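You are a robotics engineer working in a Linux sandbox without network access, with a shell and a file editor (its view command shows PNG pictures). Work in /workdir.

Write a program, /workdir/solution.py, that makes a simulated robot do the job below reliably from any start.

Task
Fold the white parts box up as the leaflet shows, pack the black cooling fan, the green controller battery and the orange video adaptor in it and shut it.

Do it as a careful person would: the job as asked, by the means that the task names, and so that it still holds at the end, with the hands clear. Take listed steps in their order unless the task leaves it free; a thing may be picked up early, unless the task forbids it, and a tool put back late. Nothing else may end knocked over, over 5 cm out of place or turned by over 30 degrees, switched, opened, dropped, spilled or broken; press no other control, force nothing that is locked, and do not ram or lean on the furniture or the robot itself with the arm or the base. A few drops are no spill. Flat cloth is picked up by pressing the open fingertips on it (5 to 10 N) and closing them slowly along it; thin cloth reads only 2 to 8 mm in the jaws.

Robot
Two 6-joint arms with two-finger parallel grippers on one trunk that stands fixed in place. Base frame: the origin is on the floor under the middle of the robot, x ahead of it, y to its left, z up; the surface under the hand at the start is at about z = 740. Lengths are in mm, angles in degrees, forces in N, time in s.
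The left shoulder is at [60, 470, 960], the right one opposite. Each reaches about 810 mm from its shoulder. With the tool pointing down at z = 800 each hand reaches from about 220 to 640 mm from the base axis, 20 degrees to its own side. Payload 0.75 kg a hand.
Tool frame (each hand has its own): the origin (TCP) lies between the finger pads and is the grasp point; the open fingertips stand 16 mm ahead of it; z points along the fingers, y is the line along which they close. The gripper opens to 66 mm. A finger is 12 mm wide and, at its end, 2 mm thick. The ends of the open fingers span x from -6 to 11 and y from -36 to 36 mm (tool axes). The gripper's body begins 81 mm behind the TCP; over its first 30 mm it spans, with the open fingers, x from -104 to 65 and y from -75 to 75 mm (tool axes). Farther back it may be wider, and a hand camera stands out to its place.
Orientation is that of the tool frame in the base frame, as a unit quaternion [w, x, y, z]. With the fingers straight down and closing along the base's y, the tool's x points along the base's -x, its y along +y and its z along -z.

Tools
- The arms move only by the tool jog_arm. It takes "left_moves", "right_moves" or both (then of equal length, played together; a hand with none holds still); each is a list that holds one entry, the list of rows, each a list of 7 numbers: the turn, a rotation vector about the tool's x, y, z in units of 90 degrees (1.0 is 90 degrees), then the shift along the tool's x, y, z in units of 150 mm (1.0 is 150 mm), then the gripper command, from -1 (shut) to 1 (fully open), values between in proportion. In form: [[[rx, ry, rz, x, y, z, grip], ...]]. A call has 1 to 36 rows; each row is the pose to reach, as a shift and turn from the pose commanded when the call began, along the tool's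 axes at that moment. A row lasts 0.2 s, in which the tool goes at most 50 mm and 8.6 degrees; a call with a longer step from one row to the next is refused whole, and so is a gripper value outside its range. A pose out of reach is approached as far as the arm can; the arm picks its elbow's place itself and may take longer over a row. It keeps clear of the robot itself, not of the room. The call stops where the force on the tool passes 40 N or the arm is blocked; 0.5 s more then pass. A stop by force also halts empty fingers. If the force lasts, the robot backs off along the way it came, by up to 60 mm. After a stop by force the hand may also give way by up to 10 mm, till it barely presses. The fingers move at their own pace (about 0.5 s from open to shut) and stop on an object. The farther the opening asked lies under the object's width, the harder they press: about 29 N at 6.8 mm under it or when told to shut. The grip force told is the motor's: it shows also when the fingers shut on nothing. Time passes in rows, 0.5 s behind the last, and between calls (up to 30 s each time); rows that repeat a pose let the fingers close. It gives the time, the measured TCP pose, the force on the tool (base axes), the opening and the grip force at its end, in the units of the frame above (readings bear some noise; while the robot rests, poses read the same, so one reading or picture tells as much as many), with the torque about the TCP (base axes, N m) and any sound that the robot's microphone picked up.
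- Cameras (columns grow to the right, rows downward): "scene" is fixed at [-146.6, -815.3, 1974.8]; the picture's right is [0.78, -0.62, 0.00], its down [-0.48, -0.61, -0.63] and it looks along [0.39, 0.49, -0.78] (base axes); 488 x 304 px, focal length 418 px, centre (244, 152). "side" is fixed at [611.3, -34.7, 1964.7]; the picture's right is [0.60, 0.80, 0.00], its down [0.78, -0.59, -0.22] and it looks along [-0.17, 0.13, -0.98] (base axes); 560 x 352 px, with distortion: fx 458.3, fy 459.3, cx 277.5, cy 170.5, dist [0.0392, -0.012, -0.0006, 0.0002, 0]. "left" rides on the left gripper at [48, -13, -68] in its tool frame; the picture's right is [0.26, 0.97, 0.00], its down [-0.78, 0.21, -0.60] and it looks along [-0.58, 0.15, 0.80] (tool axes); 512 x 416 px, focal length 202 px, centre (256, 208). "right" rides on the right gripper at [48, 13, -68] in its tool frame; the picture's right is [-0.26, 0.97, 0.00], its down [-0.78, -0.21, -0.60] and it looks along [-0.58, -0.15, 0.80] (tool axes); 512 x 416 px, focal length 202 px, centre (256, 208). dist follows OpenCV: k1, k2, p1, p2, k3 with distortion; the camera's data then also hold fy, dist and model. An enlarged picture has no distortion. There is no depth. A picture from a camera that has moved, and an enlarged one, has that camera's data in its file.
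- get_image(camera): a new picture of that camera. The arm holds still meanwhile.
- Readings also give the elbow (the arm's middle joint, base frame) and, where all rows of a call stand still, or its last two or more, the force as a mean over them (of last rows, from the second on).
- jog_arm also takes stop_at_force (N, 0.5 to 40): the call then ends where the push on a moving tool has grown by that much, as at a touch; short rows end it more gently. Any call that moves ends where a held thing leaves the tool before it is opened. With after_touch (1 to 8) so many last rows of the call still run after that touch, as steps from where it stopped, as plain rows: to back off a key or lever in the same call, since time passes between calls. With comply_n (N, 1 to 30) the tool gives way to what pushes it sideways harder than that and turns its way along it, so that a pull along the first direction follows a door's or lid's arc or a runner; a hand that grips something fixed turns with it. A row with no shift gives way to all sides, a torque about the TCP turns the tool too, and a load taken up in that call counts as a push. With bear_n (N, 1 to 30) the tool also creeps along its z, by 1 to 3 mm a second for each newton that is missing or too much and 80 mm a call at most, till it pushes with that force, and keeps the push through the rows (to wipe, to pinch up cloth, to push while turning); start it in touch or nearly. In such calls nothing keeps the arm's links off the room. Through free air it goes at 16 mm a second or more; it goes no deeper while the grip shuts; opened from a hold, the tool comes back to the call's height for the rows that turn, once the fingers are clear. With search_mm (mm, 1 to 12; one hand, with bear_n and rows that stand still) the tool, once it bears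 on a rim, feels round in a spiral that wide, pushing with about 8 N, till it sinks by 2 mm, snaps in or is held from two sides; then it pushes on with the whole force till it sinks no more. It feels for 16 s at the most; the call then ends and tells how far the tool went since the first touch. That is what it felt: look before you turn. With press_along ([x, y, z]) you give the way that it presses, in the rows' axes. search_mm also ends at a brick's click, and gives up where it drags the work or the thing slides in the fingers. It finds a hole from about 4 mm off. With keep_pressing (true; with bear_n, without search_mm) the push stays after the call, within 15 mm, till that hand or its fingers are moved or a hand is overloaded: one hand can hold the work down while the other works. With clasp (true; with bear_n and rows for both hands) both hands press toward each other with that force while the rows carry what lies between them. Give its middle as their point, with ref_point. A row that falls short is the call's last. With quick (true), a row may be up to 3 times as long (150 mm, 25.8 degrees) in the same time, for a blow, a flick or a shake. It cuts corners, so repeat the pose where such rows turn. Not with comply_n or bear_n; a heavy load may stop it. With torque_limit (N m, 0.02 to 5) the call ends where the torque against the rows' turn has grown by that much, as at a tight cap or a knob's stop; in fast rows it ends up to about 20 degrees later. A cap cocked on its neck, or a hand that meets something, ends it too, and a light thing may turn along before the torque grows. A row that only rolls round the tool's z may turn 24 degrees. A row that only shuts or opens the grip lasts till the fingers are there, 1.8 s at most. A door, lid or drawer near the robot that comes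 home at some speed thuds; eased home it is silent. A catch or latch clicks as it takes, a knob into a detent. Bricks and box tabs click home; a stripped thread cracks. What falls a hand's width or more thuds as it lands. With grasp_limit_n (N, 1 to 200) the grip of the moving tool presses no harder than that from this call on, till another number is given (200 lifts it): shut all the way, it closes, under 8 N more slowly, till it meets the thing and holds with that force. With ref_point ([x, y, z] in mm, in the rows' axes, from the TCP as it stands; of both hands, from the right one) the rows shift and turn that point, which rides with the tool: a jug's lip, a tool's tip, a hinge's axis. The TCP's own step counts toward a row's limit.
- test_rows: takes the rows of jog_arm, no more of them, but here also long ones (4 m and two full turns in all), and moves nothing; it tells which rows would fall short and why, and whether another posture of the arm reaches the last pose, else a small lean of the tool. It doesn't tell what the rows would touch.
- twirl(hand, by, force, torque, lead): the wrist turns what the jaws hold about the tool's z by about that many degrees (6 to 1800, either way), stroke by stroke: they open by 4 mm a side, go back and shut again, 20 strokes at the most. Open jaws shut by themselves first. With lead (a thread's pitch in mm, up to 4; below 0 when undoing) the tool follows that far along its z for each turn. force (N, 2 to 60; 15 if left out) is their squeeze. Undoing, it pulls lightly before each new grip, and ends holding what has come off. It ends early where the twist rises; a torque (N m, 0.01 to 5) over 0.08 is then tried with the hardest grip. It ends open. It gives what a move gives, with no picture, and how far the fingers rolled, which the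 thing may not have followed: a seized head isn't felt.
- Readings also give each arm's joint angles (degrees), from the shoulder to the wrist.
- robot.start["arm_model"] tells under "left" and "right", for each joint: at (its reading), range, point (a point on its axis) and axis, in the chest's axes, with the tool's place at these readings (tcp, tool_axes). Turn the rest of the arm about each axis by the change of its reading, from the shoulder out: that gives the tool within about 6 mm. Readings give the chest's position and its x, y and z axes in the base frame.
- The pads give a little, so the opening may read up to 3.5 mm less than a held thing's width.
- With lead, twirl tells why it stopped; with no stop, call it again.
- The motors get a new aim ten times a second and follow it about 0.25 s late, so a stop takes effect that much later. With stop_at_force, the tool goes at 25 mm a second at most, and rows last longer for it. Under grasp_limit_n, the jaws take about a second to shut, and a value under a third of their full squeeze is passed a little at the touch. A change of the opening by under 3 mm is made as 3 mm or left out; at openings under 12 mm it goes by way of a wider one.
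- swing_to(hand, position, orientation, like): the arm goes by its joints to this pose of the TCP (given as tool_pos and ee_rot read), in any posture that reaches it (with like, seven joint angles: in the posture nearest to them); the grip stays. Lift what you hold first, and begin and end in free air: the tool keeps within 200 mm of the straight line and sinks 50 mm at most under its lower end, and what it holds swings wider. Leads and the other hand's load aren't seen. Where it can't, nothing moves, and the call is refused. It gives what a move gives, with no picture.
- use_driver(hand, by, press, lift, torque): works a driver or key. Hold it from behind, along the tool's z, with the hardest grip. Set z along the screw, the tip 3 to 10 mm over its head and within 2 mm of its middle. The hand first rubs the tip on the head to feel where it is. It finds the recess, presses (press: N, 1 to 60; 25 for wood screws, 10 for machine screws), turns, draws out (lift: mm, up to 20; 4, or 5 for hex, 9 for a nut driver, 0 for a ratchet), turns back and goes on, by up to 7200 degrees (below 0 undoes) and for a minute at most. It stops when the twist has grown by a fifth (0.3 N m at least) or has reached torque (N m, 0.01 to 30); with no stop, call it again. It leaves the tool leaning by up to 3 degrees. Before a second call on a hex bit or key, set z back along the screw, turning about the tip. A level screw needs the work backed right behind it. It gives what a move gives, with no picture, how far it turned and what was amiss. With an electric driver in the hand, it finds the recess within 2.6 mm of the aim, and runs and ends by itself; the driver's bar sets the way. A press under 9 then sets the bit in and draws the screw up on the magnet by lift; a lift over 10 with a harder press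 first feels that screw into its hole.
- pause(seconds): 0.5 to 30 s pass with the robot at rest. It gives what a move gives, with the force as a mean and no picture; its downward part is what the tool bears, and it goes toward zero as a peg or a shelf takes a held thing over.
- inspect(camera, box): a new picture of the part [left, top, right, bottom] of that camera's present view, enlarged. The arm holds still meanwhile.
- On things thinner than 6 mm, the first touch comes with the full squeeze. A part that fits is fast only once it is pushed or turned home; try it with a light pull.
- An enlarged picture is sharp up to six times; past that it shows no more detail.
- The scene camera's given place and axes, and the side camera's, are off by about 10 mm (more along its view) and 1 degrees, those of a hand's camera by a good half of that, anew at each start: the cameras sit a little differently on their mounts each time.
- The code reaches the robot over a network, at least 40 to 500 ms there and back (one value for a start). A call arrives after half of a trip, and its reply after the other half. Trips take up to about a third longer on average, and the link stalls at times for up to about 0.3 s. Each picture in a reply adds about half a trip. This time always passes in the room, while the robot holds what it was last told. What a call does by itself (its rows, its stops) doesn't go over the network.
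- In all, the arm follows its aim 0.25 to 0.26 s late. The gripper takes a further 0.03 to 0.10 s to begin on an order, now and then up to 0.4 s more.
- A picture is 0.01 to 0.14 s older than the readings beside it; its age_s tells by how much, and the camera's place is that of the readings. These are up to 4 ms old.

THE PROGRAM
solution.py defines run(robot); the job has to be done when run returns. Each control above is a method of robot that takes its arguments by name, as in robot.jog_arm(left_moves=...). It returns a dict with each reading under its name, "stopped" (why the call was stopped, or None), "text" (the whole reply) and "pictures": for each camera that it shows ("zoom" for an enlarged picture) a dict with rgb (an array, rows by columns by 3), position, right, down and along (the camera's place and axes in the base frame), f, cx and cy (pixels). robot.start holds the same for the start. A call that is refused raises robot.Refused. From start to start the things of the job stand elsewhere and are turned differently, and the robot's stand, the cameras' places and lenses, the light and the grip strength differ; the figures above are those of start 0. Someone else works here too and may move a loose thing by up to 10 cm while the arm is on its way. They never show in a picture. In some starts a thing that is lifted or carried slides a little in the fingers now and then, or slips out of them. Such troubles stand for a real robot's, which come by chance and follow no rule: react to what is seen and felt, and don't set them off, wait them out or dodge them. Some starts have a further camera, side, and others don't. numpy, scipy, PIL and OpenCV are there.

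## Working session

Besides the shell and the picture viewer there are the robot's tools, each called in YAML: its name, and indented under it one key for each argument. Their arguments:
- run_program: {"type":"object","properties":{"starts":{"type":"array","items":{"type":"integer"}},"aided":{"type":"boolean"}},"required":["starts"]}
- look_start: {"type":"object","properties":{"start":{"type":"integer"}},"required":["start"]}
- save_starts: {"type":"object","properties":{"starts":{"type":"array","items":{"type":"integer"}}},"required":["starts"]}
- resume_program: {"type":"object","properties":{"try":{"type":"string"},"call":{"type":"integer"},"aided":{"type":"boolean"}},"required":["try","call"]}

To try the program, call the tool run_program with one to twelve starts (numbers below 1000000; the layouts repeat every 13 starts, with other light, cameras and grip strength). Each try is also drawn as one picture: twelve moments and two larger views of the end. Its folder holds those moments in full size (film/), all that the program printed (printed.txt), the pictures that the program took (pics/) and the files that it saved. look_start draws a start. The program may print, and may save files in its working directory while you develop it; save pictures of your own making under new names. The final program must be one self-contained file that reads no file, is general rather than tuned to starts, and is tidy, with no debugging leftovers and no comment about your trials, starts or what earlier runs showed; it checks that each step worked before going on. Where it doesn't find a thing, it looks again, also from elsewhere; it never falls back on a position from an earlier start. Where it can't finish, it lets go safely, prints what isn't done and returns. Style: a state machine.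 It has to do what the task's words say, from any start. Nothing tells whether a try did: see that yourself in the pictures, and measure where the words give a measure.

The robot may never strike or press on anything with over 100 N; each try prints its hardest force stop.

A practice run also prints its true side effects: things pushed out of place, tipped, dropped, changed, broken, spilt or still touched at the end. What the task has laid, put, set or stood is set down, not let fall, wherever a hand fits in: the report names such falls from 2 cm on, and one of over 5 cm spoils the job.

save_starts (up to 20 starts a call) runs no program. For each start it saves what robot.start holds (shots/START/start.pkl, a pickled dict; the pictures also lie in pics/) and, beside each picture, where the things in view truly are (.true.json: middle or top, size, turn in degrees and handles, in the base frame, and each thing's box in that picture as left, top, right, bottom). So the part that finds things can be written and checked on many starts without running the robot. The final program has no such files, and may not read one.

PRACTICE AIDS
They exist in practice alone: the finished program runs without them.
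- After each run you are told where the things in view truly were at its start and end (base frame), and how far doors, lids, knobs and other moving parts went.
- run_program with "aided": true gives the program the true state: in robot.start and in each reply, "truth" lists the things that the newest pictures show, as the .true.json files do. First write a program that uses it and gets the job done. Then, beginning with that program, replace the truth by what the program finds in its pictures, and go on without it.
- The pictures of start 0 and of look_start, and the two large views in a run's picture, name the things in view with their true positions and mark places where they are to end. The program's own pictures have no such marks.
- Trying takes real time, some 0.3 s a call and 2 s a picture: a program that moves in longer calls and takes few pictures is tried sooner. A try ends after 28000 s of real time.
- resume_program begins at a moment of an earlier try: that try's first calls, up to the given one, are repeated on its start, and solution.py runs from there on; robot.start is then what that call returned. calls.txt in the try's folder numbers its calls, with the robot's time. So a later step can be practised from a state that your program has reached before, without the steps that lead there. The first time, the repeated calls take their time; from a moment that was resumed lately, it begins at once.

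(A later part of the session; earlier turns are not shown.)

```bash
cd /workdir && cat src/d_arm.py && sed -n 1,259p src/f_stage.py
```

```text
# ---------------------------------------------------------------- the arms

TIP = vec(2, 0, 16)                                 # between the fingertips, in the tool's axes
OPEN = 66.0
STIFFNESS = vec(65, 265, 255, 85, 150, 30)          # of each joint, N m per radian
SAG = vec(0, 0.137, 0.11, 0.6, 0.3, 0)              # degrees per N m of the arm's weight
FRICTION = vec(0.09, 0.29, 0.24, 0.18, 0.22, 0.2)   # degrees, without load
MOST_FELT = 30.0                                    # force and friction together stay well under the robot's stop
STAND_FRONT, STAND_TOP, BASE_RADIUS = 187.0, 840.0, 120.0
TABLE_END = 475.0
GUARD = np.array([(0, 0, -19, 35), (0, 32, -73, 32), (0, -32, -73, 32), (-75, 0, -113, 29)])    # kept off the robot


def hand_spheres(side, opening):
    """The hand as spheres (x, y, z, radius) in the tool's axes: the fingers first."""
    spheres = [(x, k * (opening / 2 + y), z, r) for k in (-1, 1)
               for x, y, z, r in ((2, 1, 12, 4), (2, 4, 2, 6), (1, 8, -12, 9), (0, 14, -30, 13), (-3, 21, -55, 19))]
    spheres += [(x, y, -103, 22) for x in (-12, 8) for y in (-55, -28, 0, 28, 55)]
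    spheres += [(-50, 0, -120, 20), (-80, 0, -108, 28), (53, -13 * side, -75, 16), (35, -8 * side, -98, 10),
                (0, 0, -140, 30), (0, 0, -175, 30)]
    return np.array(spheres, float)


def gap(a, b):
    return (np.linalg.norm(a[:, None, :3] - b[:, :3], axis=2) - a[:, None, 3] - b[:, 3]).min()


class Arm:
    """One arm: what it reads, where it truly is, and what it has been told."""

    def __init__(self, name, start):
        self.name, self.side = name, 1 if name == 'left' else -1
        self.chain = self.true = Chain(start['arm_model'][name], np.array(start['chest position']))
        self.read(start)
        view = View(start['pictures'][name])
        self.mount = (view.place - self.reading[0]) @ self.reading[1], self.reading[1].T @ view.axes
        self.sightings, self.error, self.open_view = [], np.zeros(18), view
        self.grip, self.heading, self.command = float(np.clip(self.opening, 0, OPEN)), np.zeros(6), self.reading
        self.stay()

    def read(self, reply):
        self.reading = np.array(reply[self.name + '_tool_pos']), from_quat(reply[self.name + '_ee_rot'])
        self.q = self.chain.solve(*self.reading, np.array(reply[self.name + '_joint angles'])[Chain.JOINTS])[0]
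        self.force = np.array(reply[self.name + '_force'])
        self.opening, self.squeeze = reply[self.name + '_opening'], reply[self.name + '_grasp_force']

    def stay(self):
        """Takes the measured pose as the commanded one."""
        self.goal_q, self.push, self.trim = self.q.copy(), np.zeros(3), np.zeros(6)

    def at(self, point=TIP):
        p, R = self.true.pose(self.q)
        return p + R @ point

    @property
    def axes(self):
        return self.true.pose(self.q)[1]

    def goal(self, point=TIP):
        p, R = self.true.pose(self.goal_q)
        return p + R @ point

    @property
    def goal_axes(self):
        return self.true.pose(self.goal_q)[1]

    def camera(self, q, chain=None):
        p, R = (chain or self.true).pose(q)
        return p + R @ self.mount[0], R @ self.mount[1]

    def foreseen(self, q):
        """A view from that posture, which tells where things would show and what the open fingers would hide."""
        view = copy.copy(self.open_view)
        view.place, view.axes = self.camera(q)
        return view

    def spheres(self, q, opening=OPEN):
        p, R, joints, _ = self.true.links(q)
        hand = hand_spheres(self.side, opening)
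        links = [(*(joints[a] + (joints[b] - joints[a]) * t), r)
                 for a, b, r in ((1, 2, 38), (2, 4, 33)) for t in np.linspace(0.2, 1, 8)]
        return np.vstack([np.c_[hand[:, :3] @ R.T + p, hand[:, 3]], links])

    def posture(self, tip, R):
        """The joint angles that reach this pose with room to spare, or None."""
        q = self.true.estimate(tip - R @ TIP, R)
        if self.true.margin(q) > 0:
            q, miss = self.true.solve(tip - R @ TIP, R, q)
            if miss < 0.1 and self.true.margin(q) > 1.5 and q[4] > 5:
                return q
        return None

    def raised(self, q, lift):
        """The joint angles that hold the hand about that much higher, and nearer the shoulder if it is far out."""
        p, R = self.true.pose(q)
        toward = unit((self.true.points[1] - p) * (1, 1, 0)) if p[0] > 400 else np.zeros(3)
        return self.true.solve(p + lift * (Z + toward / 3), R, q)[0]

    def give(self, q):
        """By how many degrees each joint gives for a newton at the fingertips, along each axis of the room."""
        p, R, joints, axes = self.true.links(q)
        return np.degrees(np.cross(axes, p + R @ TIP - joints) / 1000 / STIFFNESS[:, None])

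    def sag(self, q):
        """By how many degrees each joint gives under the arm's weight."""
        p, R, joints, axes = self.true.links(q)
        masses = ((0.69, joints[2], 2), (0.58, joints[4], 4), (0.8, p - 110 * R[:, 2], 6))
        return SAG * 9.81e-3 * sum(mass * np.cross(axes, point - joints)[:, 2] * (np.arange(6) < count)
                                   for mass, point, count in masses)

    def aim(self, q, push):
        """The joint command that brings the soft arm to q and makes it push with that force."""
        self.heading = np.clip(self.heading + (q - self.goal_q) / 0.08, -1, 1)
        self.goal_q, self.push = q, push
        axes, give = self.true.links(q)[3], self.give(q)
        sag, bend = self.sag(q), give @ push
        rub = (FRICTION + np.abs(0.5 * sag + 0.2 * bend)) * self.heading
        if np.any(push):
            wrench = np.c_[give, np.degrees(axes / STIFFNESS[:, None]) * 0.1]
            felt = push + np.linalg.solve(wrench.T @ wrench + 1e-5 * np.eye(6), wrench.T @ rub)[:3]
            along = felt @ unit(push)
            rub -= give @ unit(push) * max(0, along - np.sqrt(max(MOST_FELT ** 2 - felt @ felt + along ** 2, 200)))
        return q + sag + bend + rub + self.trim


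class Path:
    """Rows of a fifth of a second for one arm, from its present goal on."""

    def __init__(self, arm):
        self.arm, self.rows = arm, []
        self.q, self.grip, self.push = arm.goal_q, arm.grip, arm.push

    def to(self, place=None, axes=None, grip=None, push=None, point=TIP, speed=120, turn=30, rows=1):
        """Takes that point of the tool straight to the place, while the tool turns to the axes."""
        p, R = self.arm.true.pose(self.q)
        start, first_grip, first_push = p + R @ point, self.grip, self.push
        shift = np.zeros(3) if place is None else place - start
        spin = np.zeros(3) if axes is None else rotvec(R.T @ axes)
        self.grip = first_grip if grip is None else float(np.clip(grip, 0, OPEN))
        self.push = first_push if push is None else np.asarray(push, float)
        count = max(rows, int(np.ceil(max(np.linalg.norm(shift) / speed, np.linalg.norm(spin) / turn,
                                          np.linalg.norm(self.push - first_push) / 40) * 5 - 1e-3)))
        for share in np.arange(1, count + 1) / count:
            now = R @ from_rotvec(spin * share)
            self.q, miss = self.arm.true.solve(start + shift * share - now @ point, now, self.q)
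            if miss > 1 or self.arm.true.margin(self.q) < 0.5:
                raise Unreachable(f'the {self.arm.name} arm cannot reach {np.round(start + shift * share)}')
            self.rows.append((self.q, first_grip + (self.grip - first_grip) * share,
                              first_push + (self.push - first_push) * share))
        return self

    def swing(self, goal):
        """Goes to these joint angles, all joints together."""
        shares = np.linspace(0, 1, 41)
        poses = [self.arm.true.pose(self.q + (goal - self.q) * share) for share in shares]
        steps = [max(np.linalg.norm(p1 - p0) / 40, np.linalg.norm(rotvec(R0.T @ R1)) / 7.8, np.abs(goal - self.q).max() / 560)
                 for (p0, R0), (p1, R1) in zip(poses, poses[1:])]
        lengths = np.r_[0, np.cumsum(steps)]
        for share in np.interp(np.linspace(0, lengths[-1], int(lengths[-1]) + 2)[1:], lengths, shares):
            self.rows.append((self.q + (goal - self.q) * share, self.grip, self.push))
        self.q = self.rows[-1][0]
        return self

    def by(self, shift, **options):
        p, R = self.arm.true.pose(self.q)
        return self.to(p + R @ TIP + shift, **options)

    def wait(self, seconds):
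        return self.to(rows=int(round(seconds * 5)))


class Rig:
    """Both arms and the cameras."""

    def __init__(self, robot):
        self.robot, self.random = robot, np.random.default_rng(0)
        self.box, self.doubts, self.items, self.clicks = Box(440, 120, 0), {}, {}, 0
        self.caution = 0.0          # more room to plan for, once the robot has found a pose out of reach
        self.far_limit = 620.0      # what stands at the back of the table begins beyond this
        self.left, self.right = self.arms = Arm('left', robot.start), Arm('right', robot.start)
        for arm in self.arms:
            self.restate(arm)

    def other(self, arm):
        return self.right if arm is self.left else self.left

    def adopt(self, box):
        """Takes that to be the box; the things in it have gone along."""
        for item in self.items.values():
            if item.inside(self.box):
                item.middle, item.yaw = box.at(*self.box.local(item.middle)), item.yaw + box.yaw - self.box.yaw
        self.box = box

    def call(self, tool, **arguments):
        try:
            reply = getattr(self.robot, tool)(**arguments)
        except self.robot.Refused as refusal:
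            raise Failed(f'{tool} was refused: {refusal}')
        self.clicks += sum(heard.count('click') for heard in re.findall('heard:(.*)', reply['text']))
        if 'left_tool_pos' in reply:
            for arm in self.arms:
                arm.read(reply)
        return reply

    def play(self, path, **options):
        """Plays the path. What shifts between the jaws as the card folds is no reason to stop."""
        arm, waiting = path.arm, list(path.rows)
        if not np.any(arm.push) and np.linalg.norm(arm.at() - arm.goal()) > 15:
            self.note('RESTATED', arm.at() - arm.goal())
            self.restate(arm)
        while waiting:
            (p0, R0), rows = arm.command, []
            for q, arm.grip, push in waiting[:36]:
                p, R = arm.chain.pose(arm.aim(q, push))
                spin = rotvec(arm.command[1].T @ R)
                R = arm.command[1] @ from_rotvec(spin * min(1, 8.5 / (np.linalg.norm(spin) + 1e-9)))
                p = arm.command[0] + (p - arm.command[0]) * min(1, 49 / (np.linalg.norm(p - arm.command[0]) + 1e-9))
                arm.command = p, R
                rows.append([*(rotvec(R0.T @ R) / 90).tolist(), *((p - p0) @ R0 / 150).tolist(), arm.grip / 33 - 1])
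            reply = self.call('jog_arm', **{arm.name + '_moves': [rows]}, **options)
            shifted = re.search(r'in row (\d+).*held thing left', reply['stopped'] or '')
            short = max(map(float, re.findall(r'short by ([\d.]+) mm', reply['text'])), default=0)
            if reply['stopped']:
                self.restate(self.other(arm))
                self.go(self.other(arm))
            if reply['stopped'] or 'out of reach' in reply['text']:
                self.restate(arm)
            if reply['stopped'] and not shifted:
                arm.stay()
                raise Stopped(reply['stopped'])
            if short > 8:
                arm.stay()
                self.caution = min(self.caution + 5, 15)
                raise Failed('a pose was out of reach')
            waiting = waiting[max(1, int(shifted[1]) - 1) if shifted else 36:]

    def restate(self, arm):
        """Makes the commanded pose known again: the rows of a move count from it, and no reading tells it."""
        arm.command = arm.chain.pose(arm.q + arm.sag(arm.q))
        self.call('swing_to', hand=arm.name, position=arm.command[0].tolist(), orientation=to_quat(arm.command[1]),
                  like=np.insert(arm.q, 2, 0).tolist())

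    def go(self, arm, place=None, axes=None, **options):
        self.play(Path(arm).to(place, axes, **options))

    def insist(self, arm, tolerance=1.2, most=12.0):
        """Commands the soft arm beyond its goal, by no more than so many millimetres, till it truly stands there."""
        for _ in range(4):
            if np.linalg.norm(arm.at() - arm.goal()) < tolerance:
                return True
            arm.trim = arm.trim + 0.7 * (arm.goal_q - arm.q)
            p, R = arm.true.pose(arm.goal_q + arm.trim)
            arm.trim *= min(1, most / np.linalg.norm(p + R @ TIP - arm.goal()))
            self.go(arm, rows=2)
        return np.linalg.norm(arm.at() - arm.goal()) < 2 * tolerance

    def pause(self, seconds):
        self.call('pause', seconds=seconds)

    def picture(self, camera):
        return self.call('get_image', camera=camera)['pictures'][camera]

    def view(self, arm):
        picture = self.picture(arm.name)
        return View(picture, *arm.camera(arm.q))

    def room_gap(self, arm, p, R):
        """How far the hand, in each of these poses, keeps from the stand, the arm's own base and the leaflet."""
        spheres, shoulder = np.r_[GUARD, hand_spheres(arm.side, 40)[10:]], arm.true.points[1]
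        x, y, z = np.moveaxis(p[..., None, :] + spheres[:, :3] @ np.swapaxes(R, -1, -2), -1, 0)
        robot = np.minimum(np.hypot(np.maximum(x - STAND_FRONT, 0), np.maximum(z - STAND_TOP, 0)),
                           np.hypot(x - shoulder[0], y - shoulder[1]) - BASE_RADIUS) - spheres[:, 3]
        leaflet = self.far_limit + 0.35 * (z - TABLE) - x - spheres[:, 3]
        return np.minimum(robot.min(-1) - 6, leaflet[..., len(GUARD):].min(-1))

    def clearance(self, arm, q, things, opening=None):
        """How far the arm keeps from the room, the things on the table and the other arm."""
        spheres, other = arm.spheres(q, opening or arm.grip), self.other(arm)
        hand = spheres[:-16]
        return min((hand[:, 2] - hand[:, 3]).min() - TABLE - 18, self.room_gap(arm, *arm.true.pose(q)),
                   gap(spheres, other.spheres(other.goal_q, other.grip)) - 15, gap(hand, things))

    def travel(self, arm, q):
        """Goes through free air to these joint angles, by way of higher poses where the direct way is not clear."""
        things = self.box.spheres()
        need = min(15, self.clearance(arm, arm.goal_q, things) - 2, self.clearance(arm, q, things) - 2)
        for up, down in ((0, 0), (70, 0), (0, 70), (70, 70), (150, 70), (70, 150), (150, 150), (230, 230)):
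            route = [arm.goal_q] + [arm.raised(arm.goal_q, up)] * bool(up) + [arm.raised(q, down)] * bool(down) + [q]
            if all(arm.true.margin(b) > 1 and self.clearance(arm, a + (b - a) * share, things) >= need
                   for a, b in zip(route, route[1:]) for share in np.linspace(0, 1, 2 + int(np.abs(b - a).max() / 5))):
                path, arm.trim = Path(arm), np.zeros(6)
                for stop in route[1:]:
                    path.swing(stop)
                return self.play(path)
        raise Unreachable(f'the {arm.name} arm has no clear way')

    def reach(self, arm, tip, axes):
        q = arm.posture(tip, axes)
        if q is None:
            raise Unreachable(f'the {arm.name} arm cannot reach {np.round(tip)}')
        self.travel(arm, q)

    def park(self, arm):
        """Takes the hand out of the way. One that is hemmed in by the box first rises out of it."""
        spot = vec(320, 520 * arm.side, TABLE + 270)
        if np.linalg.norm(arm.goal() - spot) > 15:
            try:
                self.reach(arm, spot, frame(-Z, Y))
            except Unreachable:
                self.play(Path(arm).swing(arm.raised(arm.goal_q, np.clip(TABLE + 220 - arm.goal()[2], 20, 120))))
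                self.reach(arm, spot, frame(-Z, Y))

    def open(self, arm):
        if arm.grip < OPEN:
            self.play(Path(arm).to(grip=OPEN).wait(0.4), grasp_limit_n=200)


# ---------------------------------------------------------------- bringing the box within reach

STRETCH = 555.0     # with its wrist farther out than this, an arm is too straight to work well
FULL_STRETCH = 572.0
CELL = vec(15, 15, 5)
LATTICE = np.stack(np.meshgrid(np.arange(240, 616, 15.0), np.arange(-105, 466, 15.0), np.arange(0, 360, 5.0),
                               indexing='ij'), -1)

# One way to do a part of a job: the arm, how it goes about it, and its poses in the box's axes. Where both arms work,
# side is the way, in those axes, that has to point to this arm's side. A job lists the ways for each of its parts.
Way = collections.namedtuple('Way', 'arm how poses side stretch', defaults=[None, STRETCH])


def in_box_axes(steps):
    return [(tip - Z * TABLE, axes) for tip, axes, *_ in steps]


def feasible(rig, way, places):
    """For each place (x, y, yaw) of the box: whether the arm can go through the poses."""
    arm, turns = way.arm, Rotation.from_euler('z', places[:, 2:], degrees=True).as_matrix()
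    middles, live, last = np.c_[places[:, :2], np.full(len(places), TABLE)], np.arange(len(places)), None
    if way.side is not None:
        live = live[(turns @ way.side)[:, 1] * arm.side > 0.7]
    for tip, axes in way.poses:
        if not len(live):
            break
        tips, R = middles[live] + turns[live] @ tip, turns[live] @ axes
        tools = tips - R @ TIP
        q = arm.true.estimate(tools, R, way.stretch - rig.caution / 3)
        good = (arm.true.margin(q) > 5) & (q[:, 4] > 14) & (np.abs(q[:, 5]) < 162)
        good &= ((tips[:, 1] < TABLE_END - 30) | (tip[2] > 15)) & (tips[:, 0] < rig.far_limit + 5)
        good &= rig.room_gap(arm, tools, R) > 6 + rig.caution
        if last is not None:
            good &= np.abs(q - last).max(1) < 100
        live, last = live[good], q[good]
    return np.isin(np.arange(len(places)), live)


def suits(rig, job, among):
    """Those of these places on the lattice at which the job can be done."""
    for part in job:
        done = np.zeros_like(among)
        for way in part:
            left = among & ~done
            if left.any():
                done[left] = feasible(rig, way, LATTICE[left])
        among = done
    return among


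def footprint(box, job=()):
    """The outline, in its own axes, of the box and of the room that the fingers need for the job."""
    tips = [tip[:2] + 36 * rot(Z, angle)[:2, 0] for part in job for tip, _ in part[0].poses if tip[2] < 40
            for angle in range(0, 360, 90)]
    return cv2.convexHull(np.float32([*box.placed(0, 0, 0).spheres()[:, :2], *tips]))[:, 0]


def distance_to(item, outline, places):
    """For each place of the box: how far the thing's middle lies outside that outline."""
    (x, y), yaw = np.moveaxis(item.middle[:2] - places[..., :2], -1, 0), places[..., 2]
    normals, extents = convex(outline)
    return (np.stack([x * cos(yaw) + y * sin(yaw), y * cos(yaw) - x * sin(yaw)], -1) @ normals.T - extents).max(-1)


def on_free_table(rig):
    """The places on the lattice at which the box lies clear of the stand and of what stands round the work place."""
    def extent(places):
        (u, v), yaw = footprint(rig.box).T, places[..., 2:]
        x, y = places[..., :1] + u * cos(yaw) - v * sin(yaw), places[..., 1:2] + u * sin(yaw) + v * cos(yaw)
        return np.stack([-x.min(-1), x.max(-1), -y.min(-1), places[..., 1]], -1)

    limits = np.maximum((-STAND_FRONT - 10, max(rig.far_limit - 5, 650), 190, TABLE_END - 80), extent(rig.box.place) + 2)
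    return (extent(LATTICE) <= limits).all(-1)


def cell(places):
    index = np.round((places - LATTICE[0, 0, 0]) / CELL).astype(int)
    index[..., 2] %= LATTICE.shape[2]
    return tuple(np.moveaxis(np.clip(index, 0, np.array(LATTICE.shape[:3]) - 1), -1, 0))


def shrunk(mask, axes=(0, 1, 2)):
    return np.all([np.roll(mask, step, axis) for axis in axes for step in (-1, 1)], 0) & mask


def spread_costs(costs, moves):
    """For each place on the lattice: the least sum of the way to another place and the cost there.
    moves: for each step (axis, sign) on the lattice, the places from which it can be taken."""
    before = None
    while not np.array_equal(costs, before):
        before = costs
        for (axis, sign), able in moves.items():
            costs = np.where(able, np.minimum(costs, np.roll(costs, -sign, axis) + (15, 15, 10)[axis]), costs)
    return costs


def clear_of_box(box, arm, tip, axes):
    """Whether the gripper's body keeps clear of the box."""
    body = hand_spheres(arm.side, 40)[10:]
    return gap(np.c_[tip + (body[:, :3] - TIP) @ axes.T, body[:, 3]], box.spheres()) > 0


def leaning(box, lean, hand):
    """The axes of a hand that closes across the box and leans toward the lid's side by that angle."""
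    return box.axes @ frame(-Y * sin(lean) - Z * cos(lean), X * hand)


def holds(rig):
    """The ways to slide the box: pinching a wall that stands (how is None), or else pushing at an edge (how is the
    way of the push)."""
    box, found = rig.box.placed(0, 0, 0), []
    frames = box.frames()
    pinches = (0, 0), (-35, 0), (35, 0), (-15, -25), (15, 25)
    for (v, lean), (name, u), hand in itertools.product(pinches, (('side+', 111), ('side-', -111)), (1, -1)):
        if 45 < box.angle[name] < 115:
            found.append((None, frames[name][0] @ (u, v, CARD / 2) + frames[name][1], leaning(box, lean, hand)))
    edges = (('side+', (131, 44), X), ('side-', (-131, 44), -X), ('flap', (0, 301), Y), ('inner', (0, -171), -Y))
    for (name, point, out), lean, hand in itertools.product(edges * (not found), (0, -20, 20, -40, 40), (1, -1)):
        rim = frames[name][0] @ (*point, CARD) + frames[name][1] - Z * TABLE
        tip = rim * (1, 1, 0) + out * (5 + rim[2] * np.tan(np.radians(max(lean + 15, 0)))) + Z * 5 * sin(abs(lean))
        found.append((-out, tip + Z * TABLE, frame(out * sin(lean) - Z * cos(lean), np.cross(Z, out) * hand)))
    return [Way(arm, how, in_box_axes([(tip, axes), (tip + Z * 50, axes)]), None, STRETCH if how is None else FULL_STRETCH - 6)
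            for how, tip, axes in found for arm in rig.arms if clear_of_box(box, arm, tip, axes)]


def skim(rig, arm, end):
    """Feels for the table, and takes the fingertips to that place just over it, so that they do not drag."""
    rig.go(arm, push=-7 * Z, rows=2)
    start = arm.goal() + Z * np.clip((arm.at() - arm.goal())[2] + 1.2, -2, 5)
    rig.go(arm, start, push=np.zeros(3), rows=2)
    for place in np.linspace(start, vec(*end[:2], start[2]), 2 + int(np.linalg.norm(end - start) / 12))[1:]:
        arm.trim = arm.trim + 0.6 * (arm.goal_q - arm.q)
        rig.go(arm, place, speed=35)
    rig.insist(arm, 3, 25)


def slide_box(rig, hold, place):
    arm, (tip, axes), start, end = hold.arm, hold.poses[0], rig.box, rig.box.placed(*place)
    rig.park(rig.other(arm))
    if hold.how is None:
        hover(rig, arm, start.at(*tip) + Z * 50, start.axes @ axes)
        rig.play(Path(arm).to(grip=38).to(rig.box.at(*tip), speed=80).to(grip=0, rows=2).wait(0.4).by(Z * 2), grasp_limit_n=200)
        path = Path(arm).to(end.at(*tip) + Z * 2, end.axes @ axes, speed=70, turn=15).wait(0.2)
        path.to(end.at(*tip), grip=30, rows=3).wait(0.4)
        rig.doubts = {name: (end.angle[name] - 4, 92) for name in ('side+', 'side-') if tip[0] * PANELS[name][1][0] > 0}
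    else:
        behind = start.at(*tip - 10 * hold.how)
        hover(rig, arm, behind + Z * 50, start.axes @ axes)
        rig.play(Path(arm).to(grip=54).to(behind + Z * 5, speed=80).to(behind, speed=25))
        skim(rig, arm, end.at(*tip + 3 * hold.how))
        path = Path(arm).by(end.axes @ hold.how * -8, rows=2)
    rig.adopt(end)
    rig.play(path.by(Z * 50))
    survey(rig, arm)


def best_slide(rig, grasps, costs):
    """The straight slide that lowers the cost most, as the hold and the box's new place; or None.
    grasps: each hold with the places on the lattice at which it works."""
    here, slides = rig.box.place, []
    better = costs < costs[cell(here)]
    for hold, works in grasps:
        moves, left = LATTICE[better & works] - here, costs[better & works]
        moves[:, 2] = wrap(moves[:, 2])
        good = np.ones(len(moves), bool)
        if hold.how is not None:
            way = rig.box.axes @ hold.how
            straight = way * np.maximum(moves @ way, 0)[:, None]
            good, moves = (np.abs(moves - straight) <= (9, 9, 2.5)).all(1), straight
        for share in np.linspace(0.05, 1, 20):
            good &= works[cell(here + moves * share)] | (np.abs(moves * share) < CELL).all(1)
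        score = left[good] + 0.5 * np.abs(moves[good] * (1, 1, 2)).sum(1)
        slides += [(score[i], hold, moves[good][i]) for i in np.argsort(score)[:5]]
    for _, hold, move in sorted(slides, key=lambda slide: slide[0]):
        if feasible(rig, hold, here + move * np.linspace(0, 1, 13)[:, None]).all():
            return hold, here + move
    return None


def plan_slide(rig, job, later):
    """What to do next to get the box to where the job can be done with room to spare, and the later ones too if
    that may be: the things to clear away first, and the slide (None if nothing is better than staying)."""
    here, free = rig.box.place, on_free_table(rig)
    near = np.all(np.abs(wrap(LATTICE - here, vec(1e4, 1e4, 360))) <= CELL * (1, 1, 0.5), -1)
    fits = still = suits(rig, job, free)
    roomy = shrunk(fits, (0, 1))
    goals = np.where(fits, 1000 - 450 * roomy - 200 * shrunk(roomy, (0, 1)) - 250 * shrunk(fits) - 100 * shrunk(shrunk(fits)), np.inf)
    for other in later:
        still = suits(rig, other, still)
        goals += 120 * ~still + 120 * ~shrunk(still)
    grasps = [(hold, suits(rig, [[hold]], free | near)) for hold in holds(rig)]
    moves = {(axis, sign): np.any([works for hold, works in grasps if hold.how is None or sign * (rig.box.axes @ hold.how)[axis] > 0.7]
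                                  + [np.zeros_like(free)], 0) for axis in range(3) for sign in (-1, 1)}
    loose, sliding, working = loose_items(rig), footprint(rig.box), footprint(rig.box, job)
    passing = {item: near | (distance_to(item, sliding, LATTICE) > min(50, distance_to(item, sliding, here))) for item in loose}
    staying = {item: distance_to(item, working, LATTICE) > 42 for item in loose}
    best = np.inf, None, None, None
    for count in range(len(loose) + 1):
        for cleared in itertools.combinations(loose, count):
            if goals.min() + 450 * count < best[0]:
                through, at = (np.all([free | near] + [masks[item] for item in loose if item not in cleared], 0)
                               for masks in (passing, staying))
                costs = spread_costs(np.where(at, goals, np.inf), {step: able & through for step, able in moves.items()})
                best = min(best, (costs[cell(here)] + 450 * count, cleared, costs, through), key=lambda plan: plan[0])
    _, cleared, costs, through = best
    if costs is None:
        return (), None
    return cleared, best_slide(rig, [(hold, works & through) for hold, works in grasps
                                     if feasible(rig, hold, here[None])[0]], costs)


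def loose_items(rig):
    return [item for item in rig.items.values() if not item.inside(rig.box)]


def ways_here(rig, job, slack=0.0):
    """The ways to do the job's parts, if the box lies right for it even when it shifts by that much; else None."""
    places = rig.box.place + slack * np.array([(0, 0, 0), (1, 0, 0.15), (-1, 0, -0.15), (0, 1, -0.15), (0, -1, 0.15)])
    ways = [next((way for way in part if feasible(rig, way, places).all()), None) for part in job]
    room = all(distance_to(item, footprint(rig.box, job), places).min() > 30 for item in loose_items(rig))
    return ways if room and all(ways) else None


def stage(rig, job, later=()):
    """Slides the box, if need be, to where the job can be done. Gives the way to do each of its parts."""
    for attempt in range(12):
        ways = ways_here(rig, job, 9) or (attempt == 0 and ways_here(rig, job, 3))
        if ways:
            return ways
        cleared, slide = plan_slide(rig, job, later)
        if not (cleared or slide or ways_here(rig, job)):
            cleared = [item for item in loose_items(rig) if distance_to(item, footprint(rig.box), rig.box.place) < 55]
        if cleared:
            clear_away(rig, min(cleared, key=lambda item: item.middle[1]).name)
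        elif slide:
            slide_box(rig, *slide)
        else:
            break
    ways = ways_here(rig, job, 3) or ways_here(rig, job)
    if not ways:
        rig.caution = 0.0
        raise Failed('the box cannot be brought to where it can be worked on')
    return ways


def hover(rig, arm, tip, axes):
    """Takes the hand to that pose over its work, and checks from there where the box lies."""
    rig.reach(arm, tip, axes)
    before = rig.box
    fit = fit_box(rig.view(arm), before, {}, 0, 0)
    if fit.count > 50 and fit.share > 0.66:
        rig.adopt(before.placed(*fit.box.place))
    else:
        survey(rig, arm)
        if np.abs(rig.box.place - before.place).max() > 6:
            raise Failed('the box has been moved')
        rig.reach(arm, tip, axes)
```

```bash
cd /workdir && for s in 15 18 20 25; do echo "== $s"; grep -A80 -- '--- shut' runs/102_start$s/log.txt | grep -E 'shut|over|pinned|entered|down 1(76|8[48])|see|MISH' | cut -c1-150 | head -22; done; ls runs | tail -20; ls dev
```

```text
== 15
2035s #803 --- shut: [338, -11, 741] 5 
2038s   see #805 hov n272 0.84 d[0.9 0.1] -0.1 
2053s #809 over: [352, -25, 741] 4 back ear+=100 front=91 back=91 lid=43 wing-=78 | l e[16.6  5.2 20.5] F[-10  25  27] w50.7 g1.6
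2069s #822 pinned: [355, -34, 741] 5 flap=119 | r e[-0.7  1.1  1. ] F[ 0 -1 11] w49.9 g0.0
2074s MISHAP stopped in row 9 (left hand): the force on the tool passed its limit at 40 N (the readings are from after the stop); the commanded pose i
2074s STATE shut #827 cpu 300
2086s   see #832 n400 0.65 d[2.9 0.3] -0.2 back=47+2 lid=22-2 wing-=74+4 REJECTED ['back', 'lid']
2098s   see #834 n439 0.66 d[2.2 0.7] -0.6 back=47-0 lid=22+0 REJECTED ['back', 'lid']
2111s   see #836 n406 0.69 d[3.2 0.6] -0.3 back=47-1 lid=22+1 wing+=90-45 REJECTED []
2111s #836 --- shut: [361, -71, 741] 8 back ear-=85 back=47 lid=22 flap=84
2123s   see #838 hov n266 0.81 d[1.4 0.2] -0.3 
2137s #842 over: [376, -87, 741] 7 back ear+=95 front=91 back=91 lid=43 wing-=73 | l e[15.9  1.2 22. ] F[-9 23 22] w50.4 g0.6
2159s #862 pinned: [382, -93, 741] 9 back=89 lid=45 flap=102 | r e[ 8.1 -8.   2.1] F[ -4 -14  14] w50.4 g0.7
2164s MISHAP stopped in row 5 (left hand): the force on the tool passed its limit at 40 N (the readings are from after the stop); the commanded pose i
== 18
1463s #580 --- shut: [375, -12, 741] 1 
1466s   see #582 hov n286 0.80 d[0.1 0.9] -0.6 
1481s #586 over: [388, -24, 741] 0 back ear+=95 back=91 lid=43 wing-=78 | l e[18.3  6.2 20.5] F[-9 22 24] w50.7 g1.5
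1500s #603 pinned: [392, -32, 741] 1 flap=84 | r e[ 6.8 -5.8  0.7] F[ 1 -8 11] w50.0 g0.0
1505s MISHAP stopped in row 5 (left hand): the force on the tool passed its limit at 40 N (the readings are from after the stop); the commanded pose i
1505s STATE shut #608 cpu 194
1516s   see #613 n416 0.70 d[ 1.5 -0.9] -0.9 back ear+=90-5 back=47+0 lid=23-0 wing+=91-18 flap=38+31 REJECTED []
1527s   see #615 n540 0.66 d[ 2.5 -0.2] -0.8 back ear+=90-6 back=47-2 lid=23+4 wing+=91-15 flap=38+35 REJECTED ['back', 'lid']
1543s   see #617 n458 0.76 d[0.6 0.4] -0.8 back ear+=90-4 back=47+0 lid=23+0 flap=38+39 WRONG
1543s #617 --- shut: [397, -59, 741] 3 back=47 lid=23 flap=38
1558s   see #619 hov n289 0.81 d[ 0.  -0.2] -0.7 
1572s #623 over: [414, -73, 741] 1 back ear+=93 back=91 lid=44 wing-=73 | l e[18.8  4.1 22.5] F[-10  20  21] w50.7 g1.1
1584s #633 pinned: [417, -78, 741] 2 flap=48 | r e[ 2.7 -2.3  2.6] F[-4 -8 14] w50.0 g0.0
1589s MISHAP stopped in row 8 (left hand): the force on the tool passed its limit at 40 N (the readings are from after the stop); the commanded pose i
1589s STATE shut #638 cpu 221
1593s MISHAP the left arm has no clear way
1593s STATE shut #640 cpu 221
1593s MISHAP the left arm has no clear way
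== 20
1629s #636 --- shut: [370, 1, 741] -1 
1639s   see #639 hov n302 0.80 d[-1.5  0.8] 0.5 
1654s #643 over: [370, 1, 741] -1 back=91 lid=66 | l e[4.9 3.3 0.9] F[-6  8  6] w49.5 g0.1
1666s #653 pinned: [369, -1, 741] -1 lid=72 flap=109 | r e[0.4 1.9 0.7] F[ 4  2 15] w50.1 g0.1
1669s #654 entered: [369, -2, 741] -1 back ear-=90 lid=76 flap=107 | l e[4.6 1.2 6.7] F[-7 11 12] w49.5 g0.5 || e[ 1.9 -0.8 -0.3] F[ 2 -2 15]
1672s #656 down 176 56.4: [370, -2, 741] -1 lid=84 flap=95 | l e[4.  0.7 3.3] F[-4  6  6] w49.5 g0.1
1689s   see #664 n187 0.64 d[1.7 8.5] 0.5 back=53+9 lid=54-8 REJECTED []
1706s   see #666 n278 0.80 d[0.3 1.5] 0.2 back=53+1 lid=54-1 
1706s STATE shut #666 cpu 242
1706s #666 --- shut: [368, -5, 741] -1 back ear-=86 back=53 lid=54 wing-=86 flap=88
1720s   see #669 hov n305 0.80 d[-0.9  0.6] 0.5 
1734s MISHAP stopped in row 16 (left hand): the force on the tool passed its limit at 40 N (the readings are from after the stop); the commanded pose 
1734s STATE shut #677 cpu 242
1746s   see #682 n493 0.76 d[ 0.6 -0.1] -0.4 back=52-1 lid=54+1 
== 25
1881s #680 --- shut: [354, 12, 741] 4 
1890s   see #683 hov n288 0.82 d[-0.8 -0.2] 0.7 
1906s #687 over: [368, -2, 741] 3 back ear+=98 back=91 lid=43 wing-=78 | l e[16.8  5.2 19.9] F[-9 22 26] w50.3 g1.3
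1923s #699 pinned: [373, -8, 741] 5 back ear+=90 flap=68 | r e[ 6.8 -4.4  2.9] F[ -5 -15  12] w50.3 g0.6
1929s MISHAP stopped in row 5 (left hand): the force on the tool passed its limit at 40 N (the readings are from after the stop); the commanded pose i
1929s STATE shut #704 cpu 200
1947s   see #710 n210 0.48 d[ 7.  24.4] 179.9 back=48+43 lid=23+65 wing-=74+7 flap=26+30 REJECTED ['back', 'lid']
1975s   see #712 n60 0.76 d[ 7.  19.1] 95.7 back=61+4 lid=30+15 wing-=74+8 flap=16+41 REJECTED ['back', 'lid']
2002s   see #714 n325 0.84 d[ 1.5 -0.9] 0.6 back=48-0 lid=25+1 
2055s #730 --- shut: [374, -31, 741] 13 
2058s   see #732 hov n288 0.82 d[-1.4  0.1] 0.5 
2072s #736 over: [387, -45, 741] 14 back ear-=93 back=91 lid=44 wing-=72 flap=16 | l e[11.3  1.  21.7] F[-11  22  24] w50.0 g0.5
2100s #756 pinned: [392, -51, 741] 15 flap=-71 | r e[ 7.6 -3.5  4.4] F[ 1 -8 16] w49.6 g0.1
2106s MISHAP stopped in row 7 (left hand): the force on the tool passed its limit at 40 N (the readings are from after the stop); the commanded pose i
2106s STATE shut #761 cpu 260
2111s MISHAP the left arm has no clear way
103_start23
103_start24
103_start25
103_start26
103_start27
103_start29
103_start30
103_start32
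104_start25
104_start28
104_start31
104_start33
104_start34
104_start35
104_start36
104_start37
104_start39
104_start40
104_start42
104_start43
body.py
dry.py
e1.py
e10.py
e11.py
e12.py
e2.py
e3.py
e4.py
e5.py
e6.py
e7.py
e8.py
e9.py
f1.py
f10.py
f11.py
f12.py
f13.py
f14.py
f15.py
f16.py
f2.py
f3.py
f4.py
f5.py
f6.py
f7.py
f8.py
f9.py
g1.py
g2.py
kin.py
lib.py
mk.sh
model.py
none.py
r1.py
r2.py
r3.py
rl.py
top1.py
v.py
```

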